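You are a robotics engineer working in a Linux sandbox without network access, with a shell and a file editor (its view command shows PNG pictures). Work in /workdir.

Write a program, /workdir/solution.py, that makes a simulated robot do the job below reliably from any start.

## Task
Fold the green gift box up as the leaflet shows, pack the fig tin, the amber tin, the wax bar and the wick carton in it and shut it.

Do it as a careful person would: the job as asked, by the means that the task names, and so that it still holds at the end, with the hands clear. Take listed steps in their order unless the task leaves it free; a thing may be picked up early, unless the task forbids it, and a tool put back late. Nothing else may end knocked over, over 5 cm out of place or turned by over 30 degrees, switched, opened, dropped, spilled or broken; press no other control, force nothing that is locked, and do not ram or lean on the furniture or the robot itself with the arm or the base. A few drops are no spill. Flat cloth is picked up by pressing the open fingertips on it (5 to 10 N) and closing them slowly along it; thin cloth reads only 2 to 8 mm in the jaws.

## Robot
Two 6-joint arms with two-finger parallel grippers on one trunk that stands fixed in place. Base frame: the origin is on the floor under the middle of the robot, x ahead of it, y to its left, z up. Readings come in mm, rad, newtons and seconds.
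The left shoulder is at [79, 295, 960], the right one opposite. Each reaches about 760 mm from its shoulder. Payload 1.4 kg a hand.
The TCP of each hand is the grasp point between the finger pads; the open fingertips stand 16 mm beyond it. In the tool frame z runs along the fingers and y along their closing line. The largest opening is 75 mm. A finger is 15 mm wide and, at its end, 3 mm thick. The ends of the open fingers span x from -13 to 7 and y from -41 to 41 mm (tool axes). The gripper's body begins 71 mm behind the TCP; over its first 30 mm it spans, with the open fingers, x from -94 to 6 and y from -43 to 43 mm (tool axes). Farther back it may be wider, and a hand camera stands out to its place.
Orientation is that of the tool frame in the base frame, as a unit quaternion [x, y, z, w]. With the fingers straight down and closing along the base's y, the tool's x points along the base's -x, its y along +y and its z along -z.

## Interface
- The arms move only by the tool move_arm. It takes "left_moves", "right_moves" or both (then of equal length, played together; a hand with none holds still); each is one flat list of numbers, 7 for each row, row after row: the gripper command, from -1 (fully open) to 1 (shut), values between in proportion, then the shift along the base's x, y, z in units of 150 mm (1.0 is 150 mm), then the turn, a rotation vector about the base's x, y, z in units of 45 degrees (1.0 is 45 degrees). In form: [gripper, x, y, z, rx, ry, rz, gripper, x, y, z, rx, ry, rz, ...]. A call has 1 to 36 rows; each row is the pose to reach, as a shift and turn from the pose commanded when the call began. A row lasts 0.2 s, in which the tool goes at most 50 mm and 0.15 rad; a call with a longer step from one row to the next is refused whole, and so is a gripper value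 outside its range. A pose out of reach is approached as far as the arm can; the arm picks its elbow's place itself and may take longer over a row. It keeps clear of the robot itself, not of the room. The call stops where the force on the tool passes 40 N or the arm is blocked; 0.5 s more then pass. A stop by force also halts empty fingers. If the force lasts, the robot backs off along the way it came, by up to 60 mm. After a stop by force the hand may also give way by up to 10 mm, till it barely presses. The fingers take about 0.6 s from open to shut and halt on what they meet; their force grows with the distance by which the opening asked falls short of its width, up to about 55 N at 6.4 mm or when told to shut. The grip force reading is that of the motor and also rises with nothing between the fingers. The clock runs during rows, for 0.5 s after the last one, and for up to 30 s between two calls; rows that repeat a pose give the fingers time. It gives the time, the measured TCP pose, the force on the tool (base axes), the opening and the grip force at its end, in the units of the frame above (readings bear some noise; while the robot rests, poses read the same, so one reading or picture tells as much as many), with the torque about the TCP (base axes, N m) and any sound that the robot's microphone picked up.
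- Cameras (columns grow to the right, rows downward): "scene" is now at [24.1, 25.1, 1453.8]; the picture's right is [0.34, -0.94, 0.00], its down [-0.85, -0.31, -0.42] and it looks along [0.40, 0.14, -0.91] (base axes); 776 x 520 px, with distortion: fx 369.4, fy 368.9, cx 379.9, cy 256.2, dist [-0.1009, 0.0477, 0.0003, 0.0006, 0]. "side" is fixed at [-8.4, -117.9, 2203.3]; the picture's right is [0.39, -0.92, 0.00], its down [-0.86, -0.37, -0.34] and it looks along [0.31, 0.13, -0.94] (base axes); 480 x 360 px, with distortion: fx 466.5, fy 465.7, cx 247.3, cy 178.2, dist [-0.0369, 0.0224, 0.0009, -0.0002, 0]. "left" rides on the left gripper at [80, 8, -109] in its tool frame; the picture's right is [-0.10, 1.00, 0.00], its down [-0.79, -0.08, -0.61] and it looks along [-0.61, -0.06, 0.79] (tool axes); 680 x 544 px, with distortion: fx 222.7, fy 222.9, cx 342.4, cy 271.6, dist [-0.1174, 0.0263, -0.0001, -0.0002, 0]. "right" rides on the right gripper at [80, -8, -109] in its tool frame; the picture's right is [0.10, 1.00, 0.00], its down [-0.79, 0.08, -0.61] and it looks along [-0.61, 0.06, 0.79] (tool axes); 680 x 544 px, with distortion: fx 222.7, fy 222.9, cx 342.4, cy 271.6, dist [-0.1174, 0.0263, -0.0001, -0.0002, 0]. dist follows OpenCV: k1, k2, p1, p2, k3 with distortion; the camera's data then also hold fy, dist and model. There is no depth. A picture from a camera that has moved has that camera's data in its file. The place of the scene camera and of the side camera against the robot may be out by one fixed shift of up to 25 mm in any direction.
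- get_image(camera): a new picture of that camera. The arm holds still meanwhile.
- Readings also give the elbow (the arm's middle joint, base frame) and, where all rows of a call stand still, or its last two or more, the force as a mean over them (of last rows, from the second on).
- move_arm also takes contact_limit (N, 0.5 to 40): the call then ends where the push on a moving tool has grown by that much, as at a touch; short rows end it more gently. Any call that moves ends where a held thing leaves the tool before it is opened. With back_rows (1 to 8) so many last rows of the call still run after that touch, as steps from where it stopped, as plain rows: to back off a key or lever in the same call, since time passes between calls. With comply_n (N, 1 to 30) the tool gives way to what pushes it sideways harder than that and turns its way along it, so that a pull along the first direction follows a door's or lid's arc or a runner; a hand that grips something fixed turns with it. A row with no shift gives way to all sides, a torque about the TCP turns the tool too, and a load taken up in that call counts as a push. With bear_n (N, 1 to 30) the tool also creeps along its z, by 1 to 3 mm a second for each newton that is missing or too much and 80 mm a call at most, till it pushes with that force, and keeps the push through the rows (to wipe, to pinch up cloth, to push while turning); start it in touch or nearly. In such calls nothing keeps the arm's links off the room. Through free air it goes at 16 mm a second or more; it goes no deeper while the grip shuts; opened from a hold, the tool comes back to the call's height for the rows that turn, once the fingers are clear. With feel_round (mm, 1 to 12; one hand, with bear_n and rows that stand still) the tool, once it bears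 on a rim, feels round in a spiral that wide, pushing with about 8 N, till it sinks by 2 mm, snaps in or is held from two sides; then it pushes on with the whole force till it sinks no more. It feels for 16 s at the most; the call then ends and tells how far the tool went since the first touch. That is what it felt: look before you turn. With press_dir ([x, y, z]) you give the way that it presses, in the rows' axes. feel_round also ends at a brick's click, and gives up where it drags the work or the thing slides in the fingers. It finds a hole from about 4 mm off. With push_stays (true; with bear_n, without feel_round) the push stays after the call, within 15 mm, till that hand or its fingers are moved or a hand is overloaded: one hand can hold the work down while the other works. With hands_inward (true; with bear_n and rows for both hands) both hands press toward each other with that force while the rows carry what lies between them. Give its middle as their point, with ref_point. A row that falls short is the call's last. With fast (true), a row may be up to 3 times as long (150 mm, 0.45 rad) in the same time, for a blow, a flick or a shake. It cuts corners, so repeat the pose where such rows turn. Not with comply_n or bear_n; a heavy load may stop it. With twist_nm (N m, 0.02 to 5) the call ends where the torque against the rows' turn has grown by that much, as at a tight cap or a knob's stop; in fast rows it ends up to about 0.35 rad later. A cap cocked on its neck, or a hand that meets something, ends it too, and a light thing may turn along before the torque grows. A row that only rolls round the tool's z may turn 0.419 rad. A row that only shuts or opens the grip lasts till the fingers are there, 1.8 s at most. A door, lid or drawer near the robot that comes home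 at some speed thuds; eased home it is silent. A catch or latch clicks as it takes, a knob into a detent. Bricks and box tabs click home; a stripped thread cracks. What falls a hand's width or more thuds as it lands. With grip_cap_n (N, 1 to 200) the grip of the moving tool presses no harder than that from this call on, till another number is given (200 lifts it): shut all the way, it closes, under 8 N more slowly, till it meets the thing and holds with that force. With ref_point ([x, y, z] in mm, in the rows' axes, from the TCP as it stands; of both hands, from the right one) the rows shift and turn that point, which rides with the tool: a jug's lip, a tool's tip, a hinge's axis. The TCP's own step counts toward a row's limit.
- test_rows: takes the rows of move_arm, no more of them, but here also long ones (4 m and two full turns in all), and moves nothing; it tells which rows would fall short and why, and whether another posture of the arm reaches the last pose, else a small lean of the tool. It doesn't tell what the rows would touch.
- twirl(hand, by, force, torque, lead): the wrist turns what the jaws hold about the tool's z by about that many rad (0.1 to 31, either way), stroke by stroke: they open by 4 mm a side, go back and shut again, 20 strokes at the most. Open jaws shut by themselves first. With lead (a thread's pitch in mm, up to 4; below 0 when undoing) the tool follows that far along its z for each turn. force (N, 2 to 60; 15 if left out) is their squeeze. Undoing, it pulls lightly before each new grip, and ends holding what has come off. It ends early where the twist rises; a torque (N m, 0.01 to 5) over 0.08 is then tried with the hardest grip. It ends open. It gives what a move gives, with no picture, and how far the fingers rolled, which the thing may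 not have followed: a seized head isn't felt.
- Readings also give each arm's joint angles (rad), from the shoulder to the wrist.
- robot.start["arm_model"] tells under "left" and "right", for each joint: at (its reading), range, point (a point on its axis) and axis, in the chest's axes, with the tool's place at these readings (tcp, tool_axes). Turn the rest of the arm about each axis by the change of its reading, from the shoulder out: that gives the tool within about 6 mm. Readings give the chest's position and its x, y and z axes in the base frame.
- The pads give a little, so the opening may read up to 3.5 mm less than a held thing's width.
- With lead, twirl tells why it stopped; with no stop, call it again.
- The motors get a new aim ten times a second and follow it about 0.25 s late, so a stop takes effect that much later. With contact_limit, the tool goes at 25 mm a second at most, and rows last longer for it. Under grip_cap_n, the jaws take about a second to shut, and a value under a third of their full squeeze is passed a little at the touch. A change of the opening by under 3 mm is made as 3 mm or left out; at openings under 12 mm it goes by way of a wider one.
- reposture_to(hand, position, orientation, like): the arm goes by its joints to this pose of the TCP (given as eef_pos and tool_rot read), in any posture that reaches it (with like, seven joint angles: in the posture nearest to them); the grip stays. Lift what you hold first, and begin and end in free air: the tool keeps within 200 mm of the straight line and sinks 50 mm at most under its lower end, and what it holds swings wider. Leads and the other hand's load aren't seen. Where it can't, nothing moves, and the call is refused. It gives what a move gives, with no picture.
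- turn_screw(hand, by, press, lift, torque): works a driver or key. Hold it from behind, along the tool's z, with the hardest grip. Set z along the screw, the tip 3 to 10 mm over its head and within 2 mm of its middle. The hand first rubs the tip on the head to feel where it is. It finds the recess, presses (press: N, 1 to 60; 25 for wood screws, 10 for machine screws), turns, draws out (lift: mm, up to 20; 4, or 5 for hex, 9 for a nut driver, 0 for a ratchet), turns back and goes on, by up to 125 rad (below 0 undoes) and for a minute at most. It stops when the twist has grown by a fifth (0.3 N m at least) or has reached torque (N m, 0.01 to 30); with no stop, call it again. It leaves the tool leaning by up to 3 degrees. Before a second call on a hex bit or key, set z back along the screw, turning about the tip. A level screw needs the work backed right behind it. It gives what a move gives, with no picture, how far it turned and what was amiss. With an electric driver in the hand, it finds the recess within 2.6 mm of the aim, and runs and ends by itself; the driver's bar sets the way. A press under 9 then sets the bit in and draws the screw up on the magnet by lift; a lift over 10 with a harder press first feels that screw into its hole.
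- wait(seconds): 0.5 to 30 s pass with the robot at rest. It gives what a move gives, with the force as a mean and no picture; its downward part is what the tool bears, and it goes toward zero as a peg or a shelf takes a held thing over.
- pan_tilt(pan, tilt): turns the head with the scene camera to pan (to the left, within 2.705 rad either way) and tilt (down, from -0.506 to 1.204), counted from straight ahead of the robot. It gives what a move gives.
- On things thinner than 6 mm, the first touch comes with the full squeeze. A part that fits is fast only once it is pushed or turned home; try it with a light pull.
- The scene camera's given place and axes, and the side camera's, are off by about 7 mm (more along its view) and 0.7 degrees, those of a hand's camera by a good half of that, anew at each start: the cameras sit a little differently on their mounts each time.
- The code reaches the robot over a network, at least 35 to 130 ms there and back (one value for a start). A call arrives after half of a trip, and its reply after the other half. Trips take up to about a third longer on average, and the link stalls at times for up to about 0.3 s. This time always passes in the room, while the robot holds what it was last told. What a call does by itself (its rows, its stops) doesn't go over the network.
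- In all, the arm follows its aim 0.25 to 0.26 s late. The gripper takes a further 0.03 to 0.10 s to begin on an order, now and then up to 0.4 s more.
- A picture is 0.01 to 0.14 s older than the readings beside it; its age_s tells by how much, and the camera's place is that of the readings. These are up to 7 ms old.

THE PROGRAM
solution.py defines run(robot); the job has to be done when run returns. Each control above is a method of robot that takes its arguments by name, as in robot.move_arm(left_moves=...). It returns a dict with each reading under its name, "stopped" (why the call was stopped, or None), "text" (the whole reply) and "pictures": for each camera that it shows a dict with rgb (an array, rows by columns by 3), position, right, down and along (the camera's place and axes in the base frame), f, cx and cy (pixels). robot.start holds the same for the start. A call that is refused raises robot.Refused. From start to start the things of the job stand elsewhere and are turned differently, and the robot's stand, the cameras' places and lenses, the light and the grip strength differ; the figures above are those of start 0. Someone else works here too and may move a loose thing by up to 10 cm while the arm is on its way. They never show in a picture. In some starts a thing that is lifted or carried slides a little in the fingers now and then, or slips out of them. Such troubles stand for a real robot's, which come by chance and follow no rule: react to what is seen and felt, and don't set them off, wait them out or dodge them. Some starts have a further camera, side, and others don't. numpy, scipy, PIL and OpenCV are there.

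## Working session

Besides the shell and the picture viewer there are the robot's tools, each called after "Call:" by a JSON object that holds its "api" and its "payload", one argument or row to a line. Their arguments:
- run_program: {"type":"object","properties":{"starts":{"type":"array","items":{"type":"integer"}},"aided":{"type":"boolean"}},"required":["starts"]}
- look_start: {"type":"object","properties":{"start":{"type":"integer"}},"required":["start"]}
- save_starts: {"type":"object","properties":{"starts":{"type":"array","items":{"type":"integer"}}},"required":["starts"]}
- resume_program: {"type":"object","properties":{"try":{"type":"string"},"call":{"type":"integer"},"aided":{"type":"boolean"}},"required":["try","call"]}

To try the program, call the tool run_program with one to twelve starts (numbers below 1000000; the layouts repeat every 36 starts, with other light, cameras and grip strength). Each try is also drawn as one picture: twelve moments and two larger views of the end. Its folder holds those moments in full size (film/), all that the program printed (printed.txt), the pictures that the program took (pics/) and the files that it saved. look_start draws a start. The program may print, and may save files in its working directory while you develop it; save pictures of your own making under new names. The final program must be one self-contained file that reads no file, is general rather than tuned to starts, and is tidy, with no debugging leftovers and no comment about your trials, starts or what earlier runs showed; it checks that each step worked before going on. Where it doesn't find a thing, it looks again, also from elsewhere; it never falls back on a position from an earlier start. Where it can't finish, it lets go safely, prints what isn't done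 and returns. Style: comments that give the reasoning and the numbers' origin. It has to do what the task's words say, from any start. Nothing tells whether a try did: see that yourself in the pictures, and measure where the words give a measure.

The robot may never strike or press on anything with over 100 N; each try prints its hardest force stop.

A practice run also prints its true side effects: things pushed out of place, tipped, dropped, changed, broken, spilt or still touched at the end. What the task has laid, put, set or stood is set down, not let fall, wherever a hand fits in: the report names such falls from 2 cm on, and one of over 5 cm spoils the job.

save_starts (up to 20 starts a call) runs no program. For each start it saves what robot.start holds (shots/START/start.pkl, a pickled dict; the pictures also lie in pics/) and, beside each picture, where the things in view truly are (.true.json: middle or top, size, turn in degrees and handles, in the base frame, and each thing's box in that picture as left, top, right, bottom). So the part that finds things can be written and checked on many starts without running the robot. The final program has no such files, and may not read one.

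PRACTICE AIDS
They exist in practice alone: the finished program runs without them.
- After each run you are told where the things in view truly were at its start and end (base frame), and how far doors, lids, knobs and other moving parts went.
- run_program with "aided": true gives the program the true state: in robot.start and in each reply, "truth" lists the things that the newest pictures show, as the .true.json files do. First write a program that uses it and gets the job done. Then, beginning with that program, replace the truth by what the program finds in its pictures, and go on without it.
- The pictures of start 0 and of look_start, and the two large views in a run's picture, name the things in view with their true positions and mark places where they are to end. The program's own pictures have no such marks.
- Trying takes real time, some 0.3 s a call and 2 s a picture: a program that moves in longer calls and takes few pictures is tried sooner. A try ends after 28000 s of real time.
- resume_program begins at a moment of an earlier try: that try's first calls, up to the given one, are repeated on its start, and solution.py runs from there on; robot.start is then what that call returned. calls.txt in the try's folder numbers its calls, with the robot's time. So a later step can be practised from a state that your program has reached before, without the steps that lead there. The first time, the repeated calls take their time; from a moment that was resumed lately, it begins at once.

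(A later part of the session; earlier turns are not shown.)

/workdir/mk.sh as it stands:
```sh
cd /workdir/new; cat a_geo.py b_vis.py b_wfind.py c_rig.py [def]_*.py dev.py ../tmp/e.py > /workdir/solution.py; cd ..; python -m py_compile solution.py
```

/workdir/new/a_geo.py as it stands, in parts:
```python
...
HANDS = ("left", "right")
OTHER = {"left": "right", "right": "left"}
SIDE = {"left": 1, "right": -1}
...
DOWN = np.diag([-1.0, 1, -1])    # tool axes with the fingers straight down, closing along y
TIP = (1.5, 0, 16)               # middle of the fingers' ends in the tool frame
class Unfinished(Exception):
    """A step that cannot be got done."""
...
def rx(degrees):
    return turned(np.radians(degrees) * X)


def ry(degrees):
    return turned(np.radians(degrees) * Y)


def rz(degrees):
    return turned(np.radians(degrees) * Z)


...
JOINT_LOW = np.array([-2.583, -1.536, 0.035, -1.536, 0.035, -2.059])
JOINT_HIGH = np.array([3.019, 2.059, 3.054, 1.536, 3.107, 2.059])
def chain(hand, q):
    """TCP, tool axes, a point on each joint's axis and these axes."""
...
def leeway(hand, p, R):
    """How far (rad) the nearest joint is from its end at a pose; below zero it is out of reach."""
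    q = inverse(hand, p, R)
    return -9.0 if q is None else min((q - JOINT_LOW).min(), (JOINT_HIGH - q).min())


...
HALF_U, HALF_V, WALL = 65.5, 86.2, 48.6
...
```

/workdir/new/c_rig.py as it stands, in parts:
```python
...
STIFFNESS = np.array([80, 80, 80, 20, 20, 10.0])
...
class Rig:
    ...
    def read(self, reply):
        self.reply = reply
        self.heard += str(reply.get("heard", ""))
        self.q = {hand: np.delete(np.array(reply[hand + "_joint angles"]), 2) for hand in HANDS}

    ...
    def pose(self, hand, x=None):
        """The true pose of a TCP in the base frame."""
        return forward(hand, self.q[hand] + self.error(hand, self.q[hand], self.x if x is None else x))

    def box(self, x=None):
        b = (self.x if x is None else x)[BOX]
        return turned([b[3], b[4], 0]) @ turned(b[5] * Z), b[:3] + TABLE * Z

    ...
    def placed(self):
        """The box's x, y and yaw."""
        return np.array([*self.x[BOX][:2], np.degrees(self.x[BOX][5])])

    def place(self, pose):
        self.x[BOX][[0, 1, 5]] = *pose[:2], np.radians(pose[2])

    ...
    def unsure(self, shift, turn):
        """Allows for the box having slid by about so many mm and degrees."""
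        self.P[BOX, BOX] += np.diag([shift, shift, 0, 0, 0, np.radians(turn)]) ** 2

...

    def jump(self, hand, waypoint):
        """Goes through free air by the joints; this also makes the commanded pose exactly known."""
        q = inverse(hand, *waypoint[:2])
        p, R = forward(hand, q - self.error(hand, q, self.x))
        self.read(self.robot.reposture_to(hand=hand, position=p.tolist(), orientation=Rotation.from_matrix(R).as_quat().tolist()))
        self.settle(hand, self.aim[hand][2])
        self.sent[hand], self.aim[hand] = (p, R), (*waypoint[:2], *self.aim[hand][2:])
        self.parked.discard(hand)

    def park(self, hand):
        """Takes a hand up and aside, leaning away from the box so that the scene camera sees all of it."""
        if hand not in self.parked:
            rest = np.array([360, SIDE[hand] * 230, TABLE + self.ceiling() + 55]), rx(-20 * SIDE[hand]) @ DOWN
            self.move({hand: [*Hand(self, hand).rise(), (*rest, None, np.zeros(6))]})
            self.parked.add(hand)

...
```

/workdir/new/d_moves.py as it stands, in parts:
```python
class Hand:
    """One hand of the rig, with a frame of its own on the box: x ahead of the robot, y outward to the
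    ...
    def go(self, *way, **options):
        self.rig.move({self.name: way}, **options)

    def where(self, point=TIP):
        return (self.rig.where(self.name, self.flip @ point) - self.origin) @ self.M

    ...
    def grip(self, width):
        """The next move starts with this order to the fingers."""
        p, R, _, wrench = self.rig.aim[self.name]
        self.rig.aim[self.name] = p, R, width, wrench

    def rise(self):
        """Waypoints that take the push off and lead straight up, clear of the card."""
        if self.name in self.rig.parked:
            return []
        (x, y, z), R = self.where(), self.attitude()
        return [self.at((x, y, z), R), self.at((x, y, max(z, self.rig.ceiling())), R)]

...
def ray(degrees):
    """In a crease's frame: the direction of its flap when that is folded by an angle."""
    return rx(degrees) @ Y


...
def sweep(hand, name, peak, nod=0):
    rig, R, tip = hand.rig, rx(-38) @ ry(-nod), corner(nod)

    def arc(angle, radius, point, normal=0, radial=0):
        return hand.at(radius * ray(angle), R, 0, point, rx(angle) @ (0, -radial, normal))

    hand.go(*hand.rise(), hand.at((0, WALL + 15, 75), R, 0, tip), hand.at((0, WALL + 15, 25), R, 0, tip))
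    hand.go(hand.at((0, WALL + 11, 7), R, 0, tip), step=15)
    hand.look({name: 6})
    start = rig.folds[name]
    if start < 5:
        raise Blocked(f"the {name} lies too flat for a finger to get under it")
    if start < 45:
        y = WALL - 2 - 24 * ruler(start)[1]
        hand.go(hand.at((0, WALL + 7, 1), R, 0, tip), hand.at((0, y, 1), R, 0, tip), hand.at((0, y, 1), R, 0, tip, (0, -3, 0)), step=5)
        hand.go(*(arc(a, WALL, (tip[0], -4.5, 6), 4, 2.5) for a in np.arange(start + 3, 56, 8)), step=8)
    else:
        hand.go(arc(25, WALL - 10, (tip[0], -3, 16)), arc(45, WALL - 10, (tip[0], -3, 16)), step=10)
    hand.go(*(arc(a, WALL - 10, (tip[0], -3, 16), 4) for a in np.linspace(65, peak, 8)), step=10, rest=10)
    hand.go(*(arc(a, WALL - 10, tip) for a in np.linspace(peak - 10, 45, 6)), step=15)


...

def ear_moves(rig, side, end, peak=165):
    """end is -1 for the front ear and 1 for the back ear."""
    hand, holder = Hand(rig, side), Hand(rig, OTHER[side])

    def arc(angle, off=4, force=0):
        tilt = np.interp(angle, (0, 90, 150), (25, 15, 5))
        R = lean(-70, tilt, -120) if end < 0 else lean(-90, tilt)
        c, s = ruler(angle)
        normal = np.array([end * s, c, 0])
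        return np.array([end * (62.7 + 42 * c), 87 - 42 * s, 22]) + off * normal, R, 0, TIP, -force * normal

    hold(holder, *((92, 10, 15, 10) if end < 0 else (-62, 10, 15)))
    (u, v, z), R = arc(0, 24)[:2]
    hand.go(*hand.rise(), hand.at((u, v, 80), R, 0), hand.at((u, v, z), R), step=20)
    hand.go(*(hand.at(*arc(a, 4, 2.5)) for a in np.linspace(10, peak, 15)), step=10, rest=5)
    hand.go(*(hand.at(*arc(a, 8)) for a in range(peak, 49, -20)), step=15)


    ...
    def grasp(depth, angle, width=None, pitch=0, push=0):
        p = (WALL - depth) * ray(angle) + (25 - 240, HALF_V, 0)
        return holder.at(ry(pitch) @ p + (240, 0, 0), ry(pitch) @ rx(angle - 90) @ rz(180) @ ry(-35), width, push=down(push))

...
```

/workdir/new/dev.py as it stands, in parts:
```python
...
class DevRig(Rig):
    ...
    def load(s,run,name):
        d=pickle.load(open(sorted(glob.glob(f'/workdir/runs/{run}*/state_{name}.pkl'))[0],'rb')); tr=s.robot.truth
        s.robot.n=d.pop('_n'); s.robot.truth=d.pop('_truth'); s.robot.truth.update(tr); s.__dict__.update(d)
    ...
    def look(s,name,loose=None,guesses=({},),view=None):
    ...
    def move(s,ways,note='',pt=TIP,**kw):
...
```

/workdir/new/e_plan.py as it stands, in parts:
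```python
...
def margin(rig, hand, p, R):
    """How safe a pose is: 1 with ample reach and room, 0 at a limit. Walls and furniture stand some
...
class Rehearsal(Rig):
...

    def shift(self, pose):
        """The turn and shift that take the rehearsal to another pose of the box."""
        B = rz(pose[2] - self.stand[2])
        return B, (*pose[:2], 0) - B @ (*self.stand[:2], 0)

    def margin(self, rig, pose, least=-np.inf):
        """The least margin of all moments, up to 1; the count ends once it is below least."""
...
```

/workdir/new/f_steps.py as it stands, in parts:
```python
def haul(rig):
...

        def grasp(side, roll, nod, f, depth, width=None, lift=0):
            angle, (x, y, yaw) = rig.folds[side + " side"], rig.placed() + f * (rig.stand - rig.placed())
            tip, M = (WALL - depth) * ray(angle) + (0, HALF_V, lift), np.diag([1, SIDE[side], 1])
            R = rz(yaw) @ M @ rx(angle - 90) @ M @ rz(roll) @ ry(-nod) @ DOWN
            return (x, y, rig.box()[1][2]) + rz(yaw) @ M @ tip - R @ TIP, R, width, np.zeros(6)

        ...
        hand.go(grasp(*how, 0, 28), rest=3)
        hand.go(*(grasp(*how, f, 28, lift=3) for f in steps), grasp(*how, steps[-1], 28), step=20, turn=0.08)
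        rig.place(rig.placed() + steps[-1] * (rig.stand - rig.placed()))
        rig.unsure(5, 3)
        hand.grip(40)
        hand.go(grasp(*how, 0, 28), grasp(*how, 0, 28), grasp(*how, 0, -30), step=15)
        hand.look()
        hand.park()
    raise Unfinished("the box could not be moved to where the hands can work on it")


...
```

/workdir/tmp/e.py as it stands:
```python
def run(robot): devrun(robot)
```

```bash
cd /workdir; cat new/b_vis.py new/b_wfind.py
```

```text
# ---------------------------------------------------------------- pictures

class View:
    """A picture with its lens and the camera's pose (axes R: right, down, along; place t)."""

    def __init__(self, picture):
        self.focal = np.array([picture["f"], picture["fy"]])
        self.centre = np.array([picture["cx"], picture["cy"]])
        self.dist = np.array(picture["dist"], float)
        self.R = np.array([picture["right"], picture["down"], picture["along"]], float).T
        self.t = np.array(picture["position"], float)
        # The bright greys (table top, walls) give the colour cast, which is taken out.
        rgb = picture["rgb"].astype(np.float32)
        some = rgb[::4, ::4].reshape(-1, 3)
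        level = some.mean(1) + 1
        grey = (level > np.percentile(level, 60)) & (some.max(1) < 245) & (np.ptp(some, axis=1) < 0.3 * level)
        cast = np.median(some[grey] / level[grey, None], axis=0) if grey.sum() > 50 else np.ones(3, np.float32)
        self.rgb = cv2.GaussianBlur(rgb / cast, (0, 0), 0.7)
        self.light = np.percentile(level, 70)

    def project(self, points):
        c = (points - self.t) @ self.R
        x, y = (c[..., i] / np.maximum(c[..., 2], 1e-3) for i in (0, 1))
        k1, k2, p1, p2, k3 = self.dist
        r2 = np.minimum(x * x + y * y, 9)
        s = 1 + r2 * (k1 + r2 * (k2 + r2 * k3))
        return self.centre + self.focal * np.stack([x * s + 2 * p1 * x * y + p2 * (r2 + 2 * x * x),
                                                    y * s + 2 * p2 * x * y + p1 * (r2 + 2 * y * y)], -1)

    def rays(self, px):
        (fx, fy), (cx, cy) = self.focal, self.centre
        flat = cv2.undistortPoints(px[:, None], np.array([[fx, 0, cx], [0, fy, cy], [0, 0, 1]]), self.dist)[:, 0]
        rays = np.c_[flat, np.ones(len(flat))] @ self.R.T
        return rays / np.linalg.norm(rays, axis=1, keepdims=True)

    def shows(self, points, border=4):
        px, rays = self.project(points), points - self.t
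        ahead = rays @ self.R[:, 2] > 0.4 * np.linalg.norm(rays, axis=-1)
        return ahead & (px > border).all(-1) & (px < np.array(self.rgb.shape[1::-1]) - 1 - border).all(-1)

    def colours(self, px):
        px = px.astype(np.float32)
        return cv2.remap(self.rgb, px[..., 0], px[..., 1], cv2.INTER_LINEAR, borderMode=cv2.BORDER_REPLICATE)

    def gradient(self, points):
        """Pixels of the points, and how these move with them (points x 2 x 3)."""
        px = self.project(points)
        return px, np.stack([(self.project(points + 0.1 * e) - px) / 0.1 for e in np.eye(3)], -1)


def peak(score, strength, offsets, least):
    """Along each profile: whether there is a peak, and its place to a fraction of a pixel."""
    j = score.argmax(1)
    i = np.arange(len(j))
    found = (score[i, j] > least) & (j > 0) & (j < len(offsets) - 1)
    j = np.clip(j, 1, len(offsets) - 2)
    a, b, c = strength[i, j - 1], strength[i, j], strength[i, j + 1]
    return found, offsets[j] + 0.5 * np.clip(0.5 * (a - c) / np.minimum(a - 2 * b + c, -1e-6), -1, 1)


def rim_points(placed, flat, names):
    out = np.zeros_like(flat)
    for name in set(names):
        R, t = placed[name]
        out[names == name] = flat[names == name] @ R.T + t
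    return out


def visible_rims(view, folds):
    """The rim points that the view should show, either as the end of the green against the table or
    as the thin brown line of the cut card: their numbers, flat places, normals in the picture, kinds."""
    placed = frames(folds)
    points = rim_points(placed, RIM_POINT, RIM_PANEL)
    along, outward, face = (rim_points(placed, RIM_POINT + d, RIM_PANEL) - points
                            for d in (RIM_ALONG, np.cross(RIM_ALONG, Z), Z))
    _, G = view.gradient(points)
    normal = np.einsum("nij,nj->ni", G, along)[:, ::-1] * [1, -1]
    normal /= np.linalg.norm(normal, axis=1, keepdims=True) + 1e-9
    g = np.einsum("ni,nij->nj", normal, G)
    scale = (g * outward).sum(1)
    normal *= np.sign(scale)[:, None]
    scale, to_eye = np.abs(scale), view.t - points
    clear = view.shows(points) & ~sight_lines(placed, view.t, points, RIM_PANEL)[0]
    step = clear & (scale > 0.15 * np.linalg.norm(g, axis=1))
    for px in (1.5, 3.5):
        step &= ~sight_lines(placed, view.t, points + outward * (px / np.maximum(scale, 0.05))[:, None])[1]
    width = CARD * np.abs((g * face).sum(1)) * RIM_CUT * ((to_eye * outward).sum(1) > 0)
    line = clear & (width > 0.5) & (points[:, 2] > 12) & (~step | (width > 1.5))
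    k = np.flatnonzero(step | line)
    flat = RIM_POINT + np.outer(np.sign((to_eye * face).sum(1)) * ~line * CARD / 2, Z)
    return k, flat[k], normal[k], line[k]


def find_rims(view, px, normal, line, reach):
    """Searches across each rim point, by its reach in pixels: whether the rim is there, and where."""
    s = np.arange(-np.ceil(reach.max()) - 4, np.ceil(reach.max()) + 4.1, 0.5)
    r, g, b = np.moveaxis(view.colours(px[:, None] + normal[:, None] * s[:, None]), -1, 0)
    offsets = s[6:-6]
    near = np.exp(-0.5 * (offsets / reach[:, None]) ** 2) * (np.abs(offsets) <= reach[:, None] + 1)

    def at(a, *shifts):
        return sum(a[:, 6 + i:a.shape[1] - 6 + i] for i in shifts) / len(shifts)

    green, level = (g - r) / (g + r + 10), (r + g + b) / 3
    inner, outer = (-6, -5, -4), (4, 5, 6)
    fall = 2 * (at(g - r, -2, -1) - at(g - r, 1, 2)) / (at(level, *inner) + 10)
    # The card's green is about 0.3 on this scale, the grey table 0; the dark hands are no background.
    edge = (at(green, *inner) > 0.14) & (at(green, *outer) < 0.09) & (at(level, *outer) > 1.15 * at(level, *inner))
    brown = r - (g + b) / 2
    ridge = (at(brown, -1, 0, 1) - np.maximum(at(brown, -6, -5), at(brown, 5, 6))) / (at(level, 0) + 20)
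    line = line[:, None]
    return peak(np.where(line, 0.7 * ridge, fall * edge) * near, np.where(line, at(brown, -1, 0, 1) / 50, fall), offsets, 0.05)


Fit = namedtuple("Fit", "correction doubt folds sd panels fits")


def fit_blank(view, doubt, folds, loose, seed=None):
    """Fits the blank's rims to a view whose pose is given in the box's frame.

    doubt is the covariance of that pose (mm, rad); loose tells the standard deviation of each fold
    that is to be measured. Returns the pose's correction and new covariance, the folds with their
    standard deviations, and for each rim point in view its panel and whether it fits.
    """
    R0, t0, start, view = view.R, view.t, dict(folds), copy(view)
    prior = np.diag(np.r_[np.zeros(6), np.radians(list(loose.values())) ** 2])
    prior[:6, :6] = doubt
    x, weight = np.zeros(len(prior)), np.linalg.inv(prior)
    if seed:
        x[:6] = np.random.default_rng(seed).multivariate_normal(x[:6], doubt)

    def place():
        view.R, view.t = turned(x[3:6]) @ R0, t0 + x[:3]
        return {**start, **{name: start[name] + np.degrees(a) for name, a in zip(loose, x[6:])}}

    def linearise(k, flat, normal):
        placed = frames(place())
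        points = rim_points(placed, flat, RIM_PANEL[k])
        px, G = view.gradient(points)
        g = np.einsum("ni,nij->nj", normal, G)
        columns = [-g, np.cross(g, points - view.t)]
        for name in loose:
            (R, t), (_, pivot, axis, _) = placed[name], PANELS[name]
            moved = np.isin(RIM_PANEL[k], [n for n in PANELS if hangs_on(n, name)])
            columns.append((np.cross(R @ axis, points - R @ pivot - t) * g).sum(1) * moved)
        return px, np.column_stack(columns)

    for narrow in (0.5 if seed else 1, 0.5, 0.25, 0.1, 0.03):
        k, flat, normal, line = visible_rims(view, place())
        if len(k) < 10:
            return None
        px, J = linearise(k, flat, normal)
        spread = narrow * np.sqrt(np.einsum("ni,ij,nj->n", J, prior, J))
        found, offset = find_rims(view, px, normal, line, np.minimum(2.2 * spread + 2.5, 45))
        seen = px + normal * offset[:, None]
        for soft in (1, 0.6, 0.4, 0.3):
            px, J = linearise(k, flat, normal)
            miss = ((seen - px) * normal).sum(1)
            # Neighbouring points err alike, so each counts as a quarter; far misses count little.
            tolerance = np.maximum(0.7, 1.5 * soft * spread)
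            w = found / (tolerance ** 2 + miss ** 2) / 4
            posterior = np.linalg.inv(weight + (J.T * w) @ J)
            x += posterior @ (J.T @ (w * miss) - weight @ x)
    sd = dict(zip(loose, np.degrees(np.sqrt(np.diag(posterior)[6:]))))
    fits = found & (np.abs(miss) < 1.2)
    # A rim that has the dark grey of a hand on one side could not be found, and does not count.
    r, g, _ = np.moveaxis(view.colours(px[:, None] + normal[:, None] * np.array([[-3], [3]])), -1, 0)
    counts = fits | ~(((g - r) / (g + r + 10) < 0.07) & (g < 0.5 * view.light)).any(1)
    return Fit(x[:6], posterior[:6, :6], place(), sd, RIM_PANEL[k][counts], fits[counts])


def best_fit(fits):
    return max(filter(None, fits), key=lambda fit: fit.fits.sum() - 0.7 * (~fit.fits).sum(), default=None)


def finger_rims():
    """Points on the outlines of the open fingers as a hand's camera sees them: place, direction, outside."""
    back = [(6, 41.4, 11.6), (6, 42.4, 6.6), (6, 43.2, 1.6), (6, 44.1, -3.4), (6, 44.9, -8.4), (6, 46.4, -13.4),
            (6, 50.6, -23.4), (6, 54.8, -33.4)]
    pad = [(-7.1, 37.5, 11.5), (-11.3, 37.5, 6.7), (-15.7, 37.5, 2.1), (-19.3, 37.5, -3.3), (-26, 37.5, -14.6),
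           (-33.1, 37.5, -25.5)]
    end = [(6, 38.4, 15.9), (6, 39.6, 15.9)]
    rows = np.array([(a + s * (b - a), (b - a) / np.linalg.norm(b - a), outside)
                     for line, outside in ((back, Y), (pad, Z - X), (end, Z))
                     for a, b in zip(np.array(line), np.array(line[1:])) for s in (1 / 6, 1 / 2, 5 / 6)])
    return np.moveaxis(np.concatenate([rows, rows * [1, -1, 1]]), 1, 0)


def fit_mount(view, R0, t0):
    """The pose of a hand's camera in the tool frame, from the open fingers in its picture."""
    points, along, outside = finger_rims()

    def project(x, p=points):
        view.R, view.t = turned(np.radians(x[3:])) @ R0, t0 + x[:3]
        return view.project(p)

    x = np.zeros(6)
    px = project(x)
    normal = (project(x, points + along) - px)[:, ::-1] * [1, -1]
    normal *= (np.sign((normal * (project(x, points + outside) - px)).sum(1)) / np.linalg.norm(normal, axis=1))[:, None]
    tries = np.array([(a, b, s) for a in np.arange(-18, 19, 1.5) for b in np.arange(-21, 22, 1.5)
                      for s in np.arange(0.92, 1.09, 0.02)])
    tries = px.mean(0) + (px - px.mean(0)) * tries[:, 2, None, None] + tries[:, None, :2]
    rise = np.log((view.colours(tries + 1.5 * normal)[..., 1] + 15) / (view.colours(tries - 1.5 * normal)[..., 1] + 15))
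    px = tries[np.clip(rise, -0.1, 0.3).sum(1).argmax()]
    weight = np.diag(np.repeat([3, 0.3], 3) ** -2.0)
    for reach in (3, 2, 2):
        s = np.arange(-reach - 1, reach + 1.1, 0.5)
        level = view.colours(px[:, None] + normal[:, None] * s[:, None])[..., 1] + 15
        rise = (level[:, 4:] - level[:, :-4]) / level.mean(1, keepdims=True)
        found, offset = peak(rise, rise, s[2:-2], 0.1)
        seen = px + normal * offset[:, None]
        for soft in (3, 1, 0.5, 0.5):
            miss = ((seen - project(x)) * normal).sum(1)
            J = np.stack([((project(x + 0.01 * e) - project(x)) * normal).sum(1) / 0.01 for e in np.eye(6)], 1)
            w = 2 * found / (1 + (miss / soft) ** 2)
            x += np.linalg.solve(weight + (J.T * w) @ J, J.T @ (w * miss) - weight @ x)
        px = project(x)
    return view.R, view.t, np.mean(found & (np.abs(miss) < 1))


# ---------------------------------------------------------------- finding things

# The table is searched in a plan view of these cells (base frame).
CELL = 4
PLAN = np.stack(np.meshgrid(np.arange(0, 1000.0, CELL), np.arange(-640, 800.0, CELL), TABLE, indexing="ij"), -1)[:, :, 0]
TABLE_SIZE = np.array([584, 944])

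# The leaflet is an A3 sheet that leans back. Its frame: origin at the right end of its foot, y along
# the foot. The lower six of its green drawings, measured on it: middle, width and height.
SHEET_SIZE, SHEET = (420, 297), np.array([Y, ry(30) @ Z])
DRAWINGS = [(np.array([s, t]) + np.array([(-1, -1), (1, -1), (1, 1), (-1, 1)]) * (w / 2, h / 2)) @ SHEET for s, t, w, h in (
    (108, 43, 85, 66), (306, 45, 85, 56), (58, 136, 66, 42), (160, 136, 52, 50), (258, 125, 46, 46), (352, 131, 56, 42))]


def brick(length, width, height):
    return np.array(list(product((-0.5, 0.5), repeat=3))) * (length, width, height)


def drum(width, height):
    return np.array([width / 2 * heading(a) + z * Z for a in range(0, 360, 15) for z in (-height / 2, height / 2)])


# name: corners round its middle, hue (degrees from red toward yellow), how far that may be out, chroma
GOODS = {
    "fig tin": (drum(49, 19), -23, 26, 0.3),
    "amber tin": (drum(49, 19), 54, 12, 0.8),
    "wax bar": (brick(70, 36, 18), 76, 24, 0.17),
    "wick carton": (brick(88, 30, 18), 26, 15, 0.7),
}


def plan_view(view, image):
    """A one-channel image of a view, laid on the table; nan where the table is out of sight."""
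    px = view.project(PLAN).astype(np.float32)
    # The top of the arms' plate reaches to x = 170 at z = 855.
    over_plate = view.t[0] + (PLAN[..., 0] - view.t[0]) * (view.t[2] - 855) / (view.t[2] - TABLE) < 182
    hidden = ~view.shows(PLAN) | over_plate & (view.t[0] < 170)
    return np.where(hidden, np.nan, cv2.remap(image, px[..., 0], px[..., 1], cv2.INTER_LINEAR))


def greenness(view):
    """In plan: 1 on green, -1 on what is light and not green, 0 where a dark hand may hide something."""
    r, g, _ = np.moveaxis(view.rgb, -1, 0)
    green = (g - r) / (g + r + 10) > 0.09
    return np.nan_to_num(plan_view(view, np.where(green, 1, -1.0 * (g > 0.5 * view.light)).astype(np.float32)))


def cast(view, polygons, pose, corner, size):
    """The cells, counted from a corner, that polygons at a pose (x, y, yaw) cover as seen from the view."""
    cells = np.zeros(size, np.float32)
    for polygon in polygons:
        p = polygon @ rz(pose[2]).T + (*pose[:2], TABLE)
        p = view.t + (p - view.t) * ((TABLE - view.t[2]) / (p[:, 2:] - view.t[2]))
        cv2.fillPoly(cells, [np.round(16 * (p[:, 1::-1] - corner[::-1]) / CELL).astype(np.int32)], 1, shift=4)
    return cells


def locate(view, green, polygons, guess, yaws, half=110):
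    """The pose (x, y, yaw) at which polygons best cover the green and have none round them, and the
    share of their area that is then seen to be green. The guess only sets the perspective."""
    padded, best = cv2.copyMakeBorder(green, *[half] * 4, cv2.BORDER_CONSTANT), (-np.inf,)
    for yaw in yaws:
        inside = cast(view, polygons, (*guess[:2], yaw), np.array(guess[:2]) - half * CELL, (2 * half + 1,) * 2)
        score = cv2.matchTemplate(padded, 2 * inside - cv2.dilate(inside, np.ones((7, 7))), cv2.TM_CCORR)
        i, j = np.unravel_index(score.argmax(), score.shape)
        if score[i, j] > best[0]:
            seen = padded[i:i + 2 * half + 1, j:j + 2 * half + 1][inside > 0] > 0.5
            best = score[i, j], np.array([*PLAN[i, j, :2], yaw]), seen.mean()
    return best[1:]


def card(folds):
    """All panels' outlines in the box's frame."""
    return [np.c_[PANELS[name][3], 0 * PANELS[name][3][:, 0]] @ R.T + t for name, (R, t) in frames(folds).items()]


def locate_box(view, folds, guess):
    green, polygons = greenness(view), card(folds)
    pose, _ = locate(view, green, polygons, guess, range(0, 360, 6))
    return locate(view, green, polygons, pose, pose[2] + np.arange(-6, 7))


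def locate_leaflet(view, box):
    green = greenness(view) * (1 - cv2.dilate(cast(view, card({}), box, PLAN[0, 0, :2], PLAN.shape[:2]), np.ones((5, 5))))
    pose = 600, 150
    for step in (8, 4, 2):
        pose, share = locate(view, green, DRAWINGS, pose, range(-24, 25, step), 130)
    return pose, share


def locate_table(view, inside):
    """The table's near right corner: where a rectangle of its size has the most contrast along its edges."""
    level = plan_view(view, np.log(view.rgb.mean(-1) + 5))
    m, n = TABLE_SIZE // CELL
    rise = [np.nan_to_num(np.roll(level, -1, axis) - np.roll(level, 1, axis)) for axis in (0, 1)]
    across, along = (cv2.GaussianBlur(cv2.boxFilter(np.clip(r, -0.15, 0.15), -1, size, anchor=(0, 0), normalize=False), (3, 3), 0)
                     for r, size in zip(rise, ((n, 1), (1, m))))
    score = across[:-m, :-n] - across[m:, :-n] + along[:-m, :-n] - 0.5 * along[:-m, n:]
    corners = PLAN[:-m, :-n, :2]
    for point in inside:
        score[((corners > point) | (corners + TABLE_SIZE < point)).any(-1)] = -np.inf
    return corners[np.unravel_index(score.argmax(), score.shape)]


def patches(view, name):
    """Outlines (pixels) of the patches that have a thing's hue, cut at several strengths of colour."""
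    _, hue, spread, chroma = GOODS[name]
    r, g, b = np.moveaxis(cv2.GaussianBlur(view.rgb, (0, 0), 0.7) / (view.rgb.mean(-1, keepdims=True) + 5), -1, 0)
    colour = (r - g + 1j * ((r + g) / 2 - b)) * np.exp(-1j * np.radians(hue))
    for share in (0.25, 0.4, 0.55, 0.7):
        mask = ((np.abs(np.angle(colour, True)) < spread) & (np.abs(colour) > share * chroma)).astype(np.uint8)
        mask = cv2.morphologyEx(cv2.morphologyEx(mask, cv2.MORPH_CLOSE, np.ones((3, 3))), cv2.MORPH_OPEN, np.ones((4, 4)))
        for outline in cv2.findContours(mask, cv2.RETR_EXTERNAL, cv2.CHAIN_APPROX_NONE)[0]:
            if len(outline) > 30:
                yield outline[:, 0].astype(np.float32)


def hull(view, corners):
    px = view.project(corners)
    return px[cv2.convexHull(px.astype(np.float32), returnPoints=False)[:, 0]]


def fit_solid(view, outline, corners, start, sd):
    """Fits the outline of a convex solid, whose corners are a function of some numbers, to a patch.
    Returns the numbers, and how well the two cover each other (1 at best)."""
    points = outline[::1 + len(outline) // 80]

    def misses(x):
        a = hull(view, corners(start + sd * x[1:]))
        normal = (np.roll(a, -1, 0) - a)[:, ::-1] * (1, -1)
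        normal /= np.linalg.norm(normal, axis=1, keepdims=True) + 1e-9
        miss = (points @ normal.T - (a * normal).sum(1)).max(1) + 0.5 + 0.3 * x[0]
        return np.r_[miss / (1 + miss ** 2 / 2) ** 0.3, x]

    found = start + sd * least_squares(misses, np.zeros(len(start) + 1), max_nfev=25).x[1:]
    masks = [cv2.fillPoly(np.zeros(view.rgb.shape[:2], np.uint8), [np.round(16 * p).astype(np.int32)], 1, shift=4)
             for p in (outline, hull(view, corners(found)))]
    return found, np.minimum(*masks).sum() / np.maximum(*masks).sum()


def locate_good(view, name, allowed, floor=TABLE):
    """A thing that lies flat, with its middle at an allowed place: its x, y, yaw and the goodness of the fit."""
    shape, best = GOODS[name][0], (None, 0)
    height = floor + shape[:, 2].max()

    def corners(x):
        return shape @ rz(x[2]).T + (*x[:2], height)

    for outline in patches(view, name):
        rays = view.rays(outline)
        if rays[:, 2].max() < -0.15:
            ground = view.t[:2] + rays[:, :2] * ((height - view.t[2]) / rays[:, 2:])
            middle, (a, b), yaw = cv2.minAreaRect(ground.astype(np.float32))
            start = np.array([*middle, yaw + 90 * (a < b)])
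            if allowed(start[:2]) and 0.5 < cv2.contourArea(outline) / cv2.contourArea(hull(view, corners(start)).astype(np.float32)) < 1.5:
                best = max(best, fit_solid(view, outline, corners, start, np.array([20, 20, 30])), key=lambda fit: fit[1])
    return best
```

```bash
cd /workdir; d=$(ls -d runs/084*); awk '/fold and lock the front wall 0/,/fold and lock the front wall 1/' $d/log.txt | cut -c1-200
```

```text
TRY fold and lock the front wall 0 call 149
 . 150  l [-0 105 76] is [-0 103 75] F [0 -0 1] w39.5 g0  
   look 151 l  216/277 [-1 -1 0] box [377 1] -2 off [-14 -1 -2] 0.4  
 . 152  l [0 92 20] is [-0 94 20] F [1 1 2] w39.5 g0  
 . 153  l [0 92 20] is [-0 93 20] F [0 0 2] w1.5 g58  ls=74
 . 154  l [94 25 20] is [95 25 19] F [-9 4 2] w1.5 g58  BOX[393 21 741 -88 0]
LIMIT left -9.0
 . 154  l [-0 109 75] is [-0 93 19] F [-4 -8 2] w1.5 g58  
BLOCKED the left arm is too short
 . 155  l [-0 93 19] is [-2 94 18] F [-3 -7 1] w21.5 g0  
 . 156  l [-205 -14 123] is [-206 -15 120] F [1 3 -1] w21.5 g0  BOX[389 22 741 -87 0]
   look 157 s  350/406  box [374 23] -87 off [-15 1 -2] -0.1 wt=1(0) iw=1(0) fw=1(0) 
  => fold and lock the front wall False | rs=68 rfe=89 ls=74 lfe=88 rbe=93 lbe=92
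TRY fold and lock the front wall 1 call 157
```

View /workdir/start0/pics/000_scene.png

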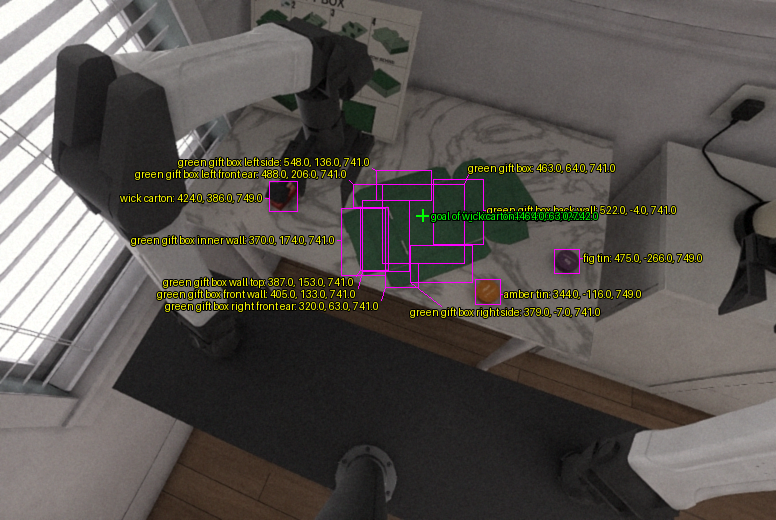

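```bash
cd /workdir; d=$(ls -d runs/084*); awk '/fold and lock the front wall 1/,/fold and lock the front wall 2/' $d/log.txt | cut -c1-170; cat tmp/e_front.py | head -80
```

```text
TRY fold and lock the front wall 1 call 157
 . 158  r [25 -117 78] is [25 -119 78] F [-0 -0 2] w40.3 g0  
   look 159 r  178/215 [2 -2 -2] box [375 23] -87 off [-14 1 -2] -0.3  
 . 160  r [25 -94 19] is [27 -94 19] F [2 -2 2] w40.3 g0  
 . 161  r [25 -94 19] is [26 -93 20] F [1 -2 2] w1.5 g58  
 . 162  r [25 -85 21] is [26 -83 23] F [3 -5 2] w1.5 g58  rs=92 BOX[391 22 743 -88 1]
 . 163  l [-181 -60 25] is [-182 -62 23] F [0 0 2] w0.0 g42  
 . 164  l [-177 -60 7] is [-179 -63 6] F [-0 -1 1] w0.0 g42  
   look 165 l  260/281 [-3 -0 -1] box [377 21] -88 off [-14 -1 -3] 0.1 tilt 1  
 . 166  r [28 -85 43] is [31 -85 40] F [-2 3 -1] w1.5 g58  bw=2 BOX[390 16 759 -88 6]
 . 167  l [-154 -60 4] is [-154 -62 4] F [-0 -2 0] w0.0 g42  
 . 168  r [25 -85 21] is [26 -85 19] F [1 -1 14] w1.7 g58  bw=0 fw=21 iw=8 wt=9 BOX[394 19 741 -88 0]
 . 168  l [-144 -60 29] is [-143 -60 29] F [-1 -1 -3] w0.0 g42  
 . 169  l [-105 -60 14] is [-103 -61 16] F [-3 -1 1] w0.0 g42  fw=42 iw=10 wt=10
 . 170  l [-90 -60 30] is [-85 -60 32] F [-3 -1 -3] w0.0 g42  fw=59 iw=6 wt=6
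 . 171  l [-67 -60 36] is [-70 -60 34] F [-5 -2 0] w0.0 g43  fw=81 iw=1 wt=1
 . 172  l [-62 -60 40] is [-82 -69 18] F [-3 -0 2] w31.9 g0  fw=83
 . 173  l [-52 -60 24] is [-81 -69 12] F [-8 -2 5] w39.3 g0  fw=90 lfe=90
 . 174  l [-52 -60 20] is [-81 -69 13] F [-7 -2 4] w32.9 g0  
 . 175  l [-53 -60 15] is [-84 -69 18] F [-10 -2 5] w28.1 g0  iw=7 lfe=93 wt=13
 . 176  l [-57 -60 4] is [-85 -69 20] F [-10 -4 10] w21.5 g0  iw=8 lfe=95 wt=19
 . 177  l [-60 -60 4] is [-83 -66 19] F [-4 -1 9] w14.8 g0  
 . 178  l [-62 -60 4] is [-80 -63 16] F [-2 -0 6] w7.2 g0  wt=17
 . 179  l [-63 -60 10] is [-78 -63 16] F [-5 -1 1] w4.2 g0  iw=10 wt=18
 . 180  l [-63 -60 10] is [-80 -63 17] F [-7 -3 2] w7.8 g0  iw=8
 . 181  l [-80 -60 12] is [-84 -61 14] F [2 3 -0] w11.8 g0  iw=6 lfe=93 wt=14
 . 182  l [-80 55 70] is [-82 51 71] F [1 2 1] w0.0 g45  fw=80 iw=3 lfe=88 wt=9
   look 183 l  77/97 [-2 -7 0] box [385 19] -87 off [-9 1 -1] 0.6 wt=78(9) iw=101(3) fw=90(80) OFF
 . 184  l [-61 55 50] is [-69 52 54] F [-6 -6 3] w0.0 g44  fw=91 lfe=92
 . 185  l [-61 55 50] is [-73 41 27] F [-1 -0 2] w0.0 g44  
 . 186  l [-61 55 50] is [-75 39 21] F [-0 2 8] w0.0 g44  wt=11
 . 187  l [-61 55 50] is [-75 38 20] F [-2 -2 15] w0.0 g44  
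 . 188  l [-61 55 50] is [-75 38 18] F [-2 -1 20] w0.0 g44  
 . 189  l [-61 55 90] is [-66 53 87] F [-1 -0 -2] w0.0 g44  fw=88 lfe=89 wt=8
 . 190  l [-207 -17 119] is [-208 -18 117] F [0 -2 -0] w0.0 g44  fw=51
 . 191  r [25 -86 21] is [24 -91 21] F [-1 2 -1] w1.5 g58  
 . 192  r [25 -86 84] is [24 -86 83] F [-0 1 -2] w39.5 g0  rs=80
 . 193  r [242 -38 119] is [244 -39 118] F [-0 -3 -0] w39.5 g0  
   look 194 s  389/423  box [380 19] -88 off [-15 1 -1] 0.5 wt=1(7) iw=1(1) fw=56(51) OFF
  => fold and lock the front wall False | rs=80 rfe=89 ls=74 lfe=88 rbe=92 fw=51 lbe=92 wt=7
TRY fold and lock the front wall 2 call 194
def ray(a): return rx(a)@Y
def front(rig):
    hand,holder=Hand(rig,'left',90,(-60,HALF_U)),Hand(rig,'right')
    R=rx(-38); face=(1.5,-4.5,6); length=100.3
    def arc(angle, radius, point, normal=0, radial=0):
        return hand.at(radius*ray(angle), R, 0, point, rx(angle) @ (0, -radial, normal))
    def grasp(depth,angle,width=None,pitch=0,push=0):
        p=rx(angle)@(0,WALL-depth,0)+(25-240,HALF_V,0)
        return holder.at(ry(pitch)@p+(240,0,0),ry(pitch)@rx(angle-90)@rz(180)@ry(-35),width,push=down(push))
    def at(phi,tilt,gap,d=28,force=4):
        p=CARD/2*Z+WALL*ray(91)+5.9*ray(90+min(phi,90))+d*ray(90+phi)+2*ray(phi)
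        width=(gap-p[1])/ruler(tilt)[0]
        return hand.at(p,rx(-tilt),width,(1.5,-width/2,16),-force*ray(phi))
    a=rig.folds['right side']
    holder.go(*holder.rise(),grasp(-35,a,40)); holder.look(); holder.go(grasp(28,a),step=15); holder.grip(0); holder.go(grasp(28,a),rest=3)
    holder.go(grasp(28,94))
    hand.go(*hand.rise(), hand.at((0, length + 15, 75), R, 0), hand.at((0, length + 15, 25), R))
    hand.go(hand.at((0, length + 11, 7), R), step=15)
    hand.look()
    holder.go(grasp(28,94,pitch=6),step=10); rig.picture('left')
    hand.go(hand.at((0, length-12, 4), R), step=8)
    rig.move({'right':[grasp(28,94),grasp(28,94,push=12)],'left':[arc(22,92,face),arc(26,90,face,2,2)]},step=8)
    hand.go(*(arc(a, r, face, 2, 2) for a,r in ((30,75),(30,49))), step=8)
    hand.go(*(arc(a, 49, face, 4, 2) for a in (40,48,56)), step=8)
    hand.go(*(arc(a, 38, (1.5,-3,16), 4) for a in (65,75,85,91)), step=8,rest=3); hand.rig.picture('left'); rig.save('up')
    hand.go(hand.at((0,4,60),rx(-45),0),at(0,45,25),at(20,45,22),at(40,45,18),step=10)
    hand.go(at(60,45,15),at(80,42,12),step=10); hand.rig.picture('left')
    hand.go(at(95,40,9),at(110,36,5),step=10); hand.rig.picture('left')
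    hand.go(at(125,32,3),at(140,24,2),step=10); hand.rig.picture('left')
    hand.go(at(155,14,2,force=0),at(168,6,2,force=0),step=10); hand.rig.picture('left')
    hand.grip(0); hand.go(hand.at((0,-3,16),rx(-3),0),rest=4,grip_cap_n=25); hand.rig.picture('left')
    hand.grip(40); hand.go(hand.at((0,-3,16),rx(-3)),rest=3,grip_cap_n=200); hand.go(*hand.rise(90)); hand.rig.picture('left')
    hand.park(); holder.go(grasp(28,90)); holder.grip(40); holder.go(grasp(28,90),grasp(28,90),grasp(-35,90),step=15); holder.park()
```

```bash
cd /workdir; ls runs | tr '\n' ' ' | cut -c1-1300; echo; for r in 040 043 050; do d=$(ls -d runs/${r}*); echo == $d; grep -E "fw=|iw=|wt=|SOUND" $d/log.txt | cut -c1-150 | tail -22; done; cat tmp/e_lock.py | tail -30
```

```text
003_start3 004_start13 005_start13 006_start13 007_start13 008_start13 009_start13 010_start13 011_start13 012_start13 013_start13 014_start13 015_start13 016_start13 017_start13 018_start13 019_start13 020_start13 021_start13 022_start13 023_start13 024_start13 025_start13 026_start13 027_start13 028_start13 029_start13 030_start13 031_start13 032_start13 033_start13 034_start13 035_start13 036_start13 037_start13 038_start13 039_start13 040_start13 041_start13 042_start13 043_start13 044_start13 045_start13 046_start13 047_start13 048_start13 049_start13 050_start13 051_start13 052_start13 053_start13 054_start13 055_start13 056_start13 057_start13 058_start13 059_start13 060_start13 061_start13 062_start13 063_start13 064_start13 065_start13 066_start13 067_start13 068_start13 069_start13 070_start13 071_start13 072_start13 073_start13 074_start13 075_start13 076_start13 077_start13 078_start13 079_start13 080_start13 081_start13 082_start13 083_start13 084_start13 

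== runs/040_start13
184  r [25 -85 21] is [28 -89 14] F [4 -2 13] w1.7 g58  bw=0 fw=23 iw=8 rs=92 wt=10 BOX[394 23 741 -91 0]
185  l [-105 -60 14] is [-102 -64 15] F [-2 -0 2] w0.0 g43  fw=43
186  l [-90 -60 30] is [-84 -64 29] F [-1 -1 -3] w0.0 g44  fw=60 iw=5 wt=5
187  l [-67 -60 36] is [-66 -63 33] F [-5 0 -0] w0.0 g44  fw=90 iw=1 wt=1
189  l [-64 -60 57] is [-59 -61 55] F [-3 -1 5] w55.3 g1  iw=14 lfe=101 wt=32
190  l [-55 -60 37] is [-50 -61 36] F [-2 -3 4] w63.1 g0  lfe=114 wt=66
192  l [-51 -60 28] is [-49 -61 29] F [-2 -0 4] w47.7 g0  iw=35 lfe=109 wt=70
195  l [-53 -60 23] is [-52 -60 29] F [-2 -4 5] w30.6 g4  iw=84 lfe=101 wt=44
198  l [-59 -60 22] is [-58 -60 24] F [-2 -4 1] w16.0 g2  fw=89 iw=97 lfe=90 wt=66
200  l [-62 -60 16] is [-62 -61 22] F [-2 -2 6] w7.8 g26  iw=110 wt=70 BOX[396 24 741 -90 0]
202  l [-62 -60 16] is [-61 -62 18] F [-1 -2 3] w39.9 g0  iw=93 wt=59
203  l [-61 -62 90] is [-59 -63 88] F [3 2 -3] w39.7 g0  fw=52 iw=58 wt=37
== runs/043_start13
189  l [-62 -60 40] is [-61 -62 40] F [-7 0 12] w33.1 g2  iw=11 lfe=116 wt=67
190  l [-52 -60 24] is [-49 -61 32] F [-4 -0 9] w39.5 g10  iw=20 lfe=108 rfe=92 wt=83
192  l [-52 -60 20] is [-50 -60 24] F [-2 -1 5] w33.8 g1  iw=34 lfe=93 wt=94
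193  l [-53 -60 15] is [-52 -61 19] F [-4 -3 4] w27.4 g2  iw=44 wt=100
195  l [-56 -60 8] is [-57 -61 12] F [-2 -1 2] w17.9 g2  iw=91 lfe=91 rfe=90 wt=76 BOX[396 23 741 -91 0]
196  l [-59 -60 8] is [-60 -61 12] F [-5 -4 4] w13.5 g9  iw=102 wt=72
198  l [-63 -60 8] is [-62 -59 12] F [-1 0 4] w8.4 g37  iw=110 wt=70
199  l [-62 -60 8] is [-62 -58 12] F [4 3 3] w7.4 g31  iw=112 lfe=90 wt=68
201  l [-62 -60 16] is [-60 -59 14] F [2 1 -2] w40.5 g1  fw=88 iw=84
202  l [-60 -59 90] is [-58 -60 88] F [-0 0 -0] w40.5 g0  fw=53 iw=61 lfe=87 wt=51
== runs/050_start13
193  l [-53 -60 15] is [-51 -60 20] F [-3 -2 6] w28.7 g2  iw=42 wt=100
194  l [-56 -60 4] is [-55 -60 15] F [-4 -3 7] w21.1 g4  iw=58 lfe=91
195  l [-60 -60 4] is [-58 -60 14] F [1 3 7] w16.1 g10  iw=84 rfe=90 wt=82
197  l [-62 -60 4] is [-63 -56 11] F [1 1 1] w9.3 g0  iw=104 wt=74
199  l [-62 -60 10] is [-62 -58 13] F [-3 -2 -1] w8.6 g2  wt=76
200  l [-62 -60 12] is [-63 -60 11] F [2 2 -1] w11.6 g0  iw=102
203  l [-61 55 50] is [-62 55 51] F [-0 -1 2] w0.0 g45  wt=78
    SOUND 204 heard: click, click ['heard']
204  l [-61 55 50] is [-62 55 49] F [0 1 9] w0.0 g44 ['heard: click, click'] iw=96 wt=83
206  l [-61 55 50] is [-62 53 45] F [-0 0 22] w0.0 g44  iw=90 wt=90
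    def arc(angle, radius, point, normal=0, radial=0):
        return hand.at(radius*ray(angle), R, 0, point, rx(angle) @ (0, -radial, normal))
    def grasp(depth,angle,width=None,pitch=0,push=0):
        p=rx(angle)@(0,WALL-depth,0)+(25-240,HALF_V,0)
        return holder.at(ry(pitch)@p+(240,0,0),ry(pitch)@rx(angle-90)@rz(180)@ry(-35),width,push=down(push))
    def at(phi,tilt,gap,d=28,force=4):
        p=CARD/2*Z+WALL*ray(91)+5.9*ray(90+min(phi,90))+d*ray(90+phi)+2*ray(phi)
        width=(gap-p[1])/ruler(tilt)[0]
        return hand.at(p,rx(-tilt),width,(1.5,-width/2,16),-force*ray(phi))
    def tell():
        t=rig.tfolds(); a,b,c=t['front wall'],t['wall top'],t['inner wall']; R,o=frames(t)['inner wall']
        log('      ',a,b,c,'tab',f1(R@(-169,0,0)+o))
    hand.go(at(152,8,2,38,0),step=10); tell()
    hand.go(hand.at((0,-9,4),rx(0),22),rest=3); tell()
    hand.go(hand.at((0,-6,4),rx(0),15),rest=3); tell()
    hand.go(hand.at((0,-3,4),rx(0),8.5),rest=5); tell()
    hand.go(hand.at((0,-3,10),rx(2),4),rest=3); tell()
    hand.go(hand.at((0,-3,10),rx(2),8.5),rest=4); tell()
    y=hand.where()[1]; log('wall at',y)
    hand.go(hand.at((0,y,12),rx(0),12),rest=3); tell()
    hand.go(hand.at((0,y,12),rx(0),30),hand.at((0,y,70),rx(0),30),hand.at((80,y,70),rz(20),10),hand.at((115,y,70),rz(60),0)); tell(); rig.save('caught')
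    hand.look()
    hand.go(hand.at((115,-4,50),rz(60),0),step=8,rest=3); tell()
    for f in (8,16,24,30):
        hand.go(hand.at((115,-4,50),rz(60),0,push=down(f)),rest=3); tell()
    hand.go(hand.at((115,-4,50),rz(60)),hand.at((115,-4,90),rz(60))); tell(); rig.picture('left')
    hand.park(); holder.go(grasp(28,90)); holder.grip(40); holder.go(grasp(28,90),grasp(28,90),grasp(-35,90),step=15); holder.park()
def run(robot):
    r=start(robot,('043','half')); r.cheat=True; r.quiet=False
    front(r); r.unsure(3,2); r.look('scene'); r.save('front'); log(r.tfolds())
```

```bash
cd /workdir; python - <<'E'
import re
def sub(f,a,b,n=1):
    s=open(f).read(); assert s.count(a)>=1,(f,a); open(f,'w').write(s.replace(a,b) if n==0 else s.replace(a,b,n))
open('tmp/ed.py','w').write('''def sub(f,a,b,n=1):
    f='/workdir/new/'+f+'.py'; s=open(f).read(); assert s.count(a)>=1,(f,a); open(f,'w').write(s.replace(a,b) if n==0 else s.replace(a,b,n))
def block(f,a,b,new):
    f='/workdir/new/'+f+'.py'; s=open(f).read(); i=s.index(a); j=s.index(b,i+1) if b else len(s); open(f,'w').write(s[:i]+new+s[j:])
''')
import sys; sys.path.insert(0,'tmp')
from ed import *
sub('a_geo','''    return -9.0 if q is None else min((q - JOINT_LOW).min(), (JOINT_HIGH - q).min())''',
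'''    # The last bit of the elbow's way adds little reach, and counts half.
    return -9.0 if q is None else min((q - JOINT_LOW).min(), ((JOINT_HIGH - q) * (1, 1, 0.5, 1, 1, 1)).min())''')
sub('c_rig','''    def jump(self''','''    def drive(self, hand, way, most, **options):
        """Leads a hand through waypoints against a load. Their push is only a first guess: after each
        one it is scaled by what makes up for the soft arm's lag, to so many N at the most. Returns the last lag."""
        scale = lag = 1
        for p, R, width, wrench in way:
            force = np.linalg.norm(wrench[:3])
            scale = min(scale, most / force)
            self.move({hand: [(p, R, width, scale * wrench)]}, **options)
            (at, axes), along = self.pose(hand), wrench[:3] / force
            lag = (p + R @ TIP - at - axes @ TIP) @ along
            _, _, points, axes = chain(hand, self.q[hand])
            give = ((np.cross(axes, at - points) @ along) ** 2 / STIFFNESS).sum() / 1000
            scale = max(0, scale + 0.8 * lag / give / force)
        return lag

    def jump(self''')
sub('d_moves','''    def where(self, point=TIP):
        return (self.rig''','''    def drive(self, most, *way, **options):
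        return self.rig.drive(self.name, way, most, **options)

    def where(self, point=TIP):
        return (self.rig''')
sub('e_plan','''    def shift(self, pose):''','''    def drive(self, hand, way, most, **_):
        self.move({hand: way})
        return 0

    def shift(self, pose):''')
sub('d_moves','''    hand.go(*(arc(a, WALL - 10, (tip[0], -3, 16), 4) for a in np.linspace(65, peak, 8)), step=10, rest=10)
''','''    hand.go(*(arc(a, WALL - 10, (tip[0], -3, 16), 4) for a in (65, 80, 95, 110)), step=10)
    hand.drive(12, *(arc(a, WALL - 10, (tip[0], -3, 16), 4) for a in (125, 140, peak - 8, peak, peak, peak)), step=10, rest=2)
''')
sub('d_moves','''def ear_moves(rig, side, end, peak=165):
    """end is -1 for the front ear and 1 for the back ear."""
    hand, holder = Hand(rig, side), Hand(rig, OTHER[side])
''','''def ear_moves(rig, side, end):
    """end is -1 for the front ear and 1 for the back ear."""
    hand, holder, peak = Hand(rig, side), Hand(rig, OTHER[side]), 145 if end < 0 else 165
''')
block('f_steps','        def grasp(side, roll','    raise Unfinished("the box could not be moved','''        def grasp(side, roll, nod, f, depth, angle=90, width=None, lift=0):
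            x, y, yaw = rig.placed() + f * (rig.stand - rig.placed())
            tip, M = (WALL - depth) * ray(angle) + (0, HALF_V, lift), np.diag([1, SIDE[side], 1])
            R = rz(yaw) @ M @ rx(angle - 90) @ M @ rz(roll) @ ry(-nod) @ DOWN
            return (x, y, rig.box()[1][2]) + rz(yaw) @ M @ tip - R @ TIP, R, width, np.zeros(6)

        steps, options = np.linspace(0, 1, 13), []
        for name, side, roll, nod in product(HANDS, HANDS, (0, 180), (0, 15, 30)):
            angle = rig.folds[side + " side"]
            if angle > 60:
                margins = np.minimum.accumulate([min(margin(rig, name, *grasp(side, roll, nod, f, depth, a)[:2])
                                                     for depth in (28, -30) for a in {90, 90 if f else angle}) for f in steps])
                n = (margins > 0.7).sum()
                options.append((n, min(margins[n - 1], 3) - nod / 30, name, (side, roll, nod), angle))
        n, _, name, how, angle = max(options)
        if n < 2:
            break
        hand, steps = Hand(rig, name), steps[:n]
        rig.park(OTHER[name])
        hand.go(*hand.rise(), grasp(*how, 0, -30, angle, 40))
        hand.look()
        hand.go(grasp(*how, 0, 28, angle), step=15)
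        hand.grip(0)
        hand.go(grasp(*how, 0, 28, angle), rest=3)
        hand.go(*(grasp(*how, f, 28, lift=3) for f in steps), grasp(*how, steps[-1], 28), step=20, turn=0.08)
        rig.place(rig.placed() + steps[-1] * (rig.stand - rig.placed()))
        rig.unsure(5, 3)
        hand.grip(40)
        hand.go(grasp(*how, 0, 28), grasp(*how, 0, 28), grasp(*how, 0, -30), step=15)
        hand.look()
        hand.park()
''')
E
echo "def run(robot): devrun(robot,last='ears')" > tmp/e.py; sh mk.sh
```

```text
(no output)
```

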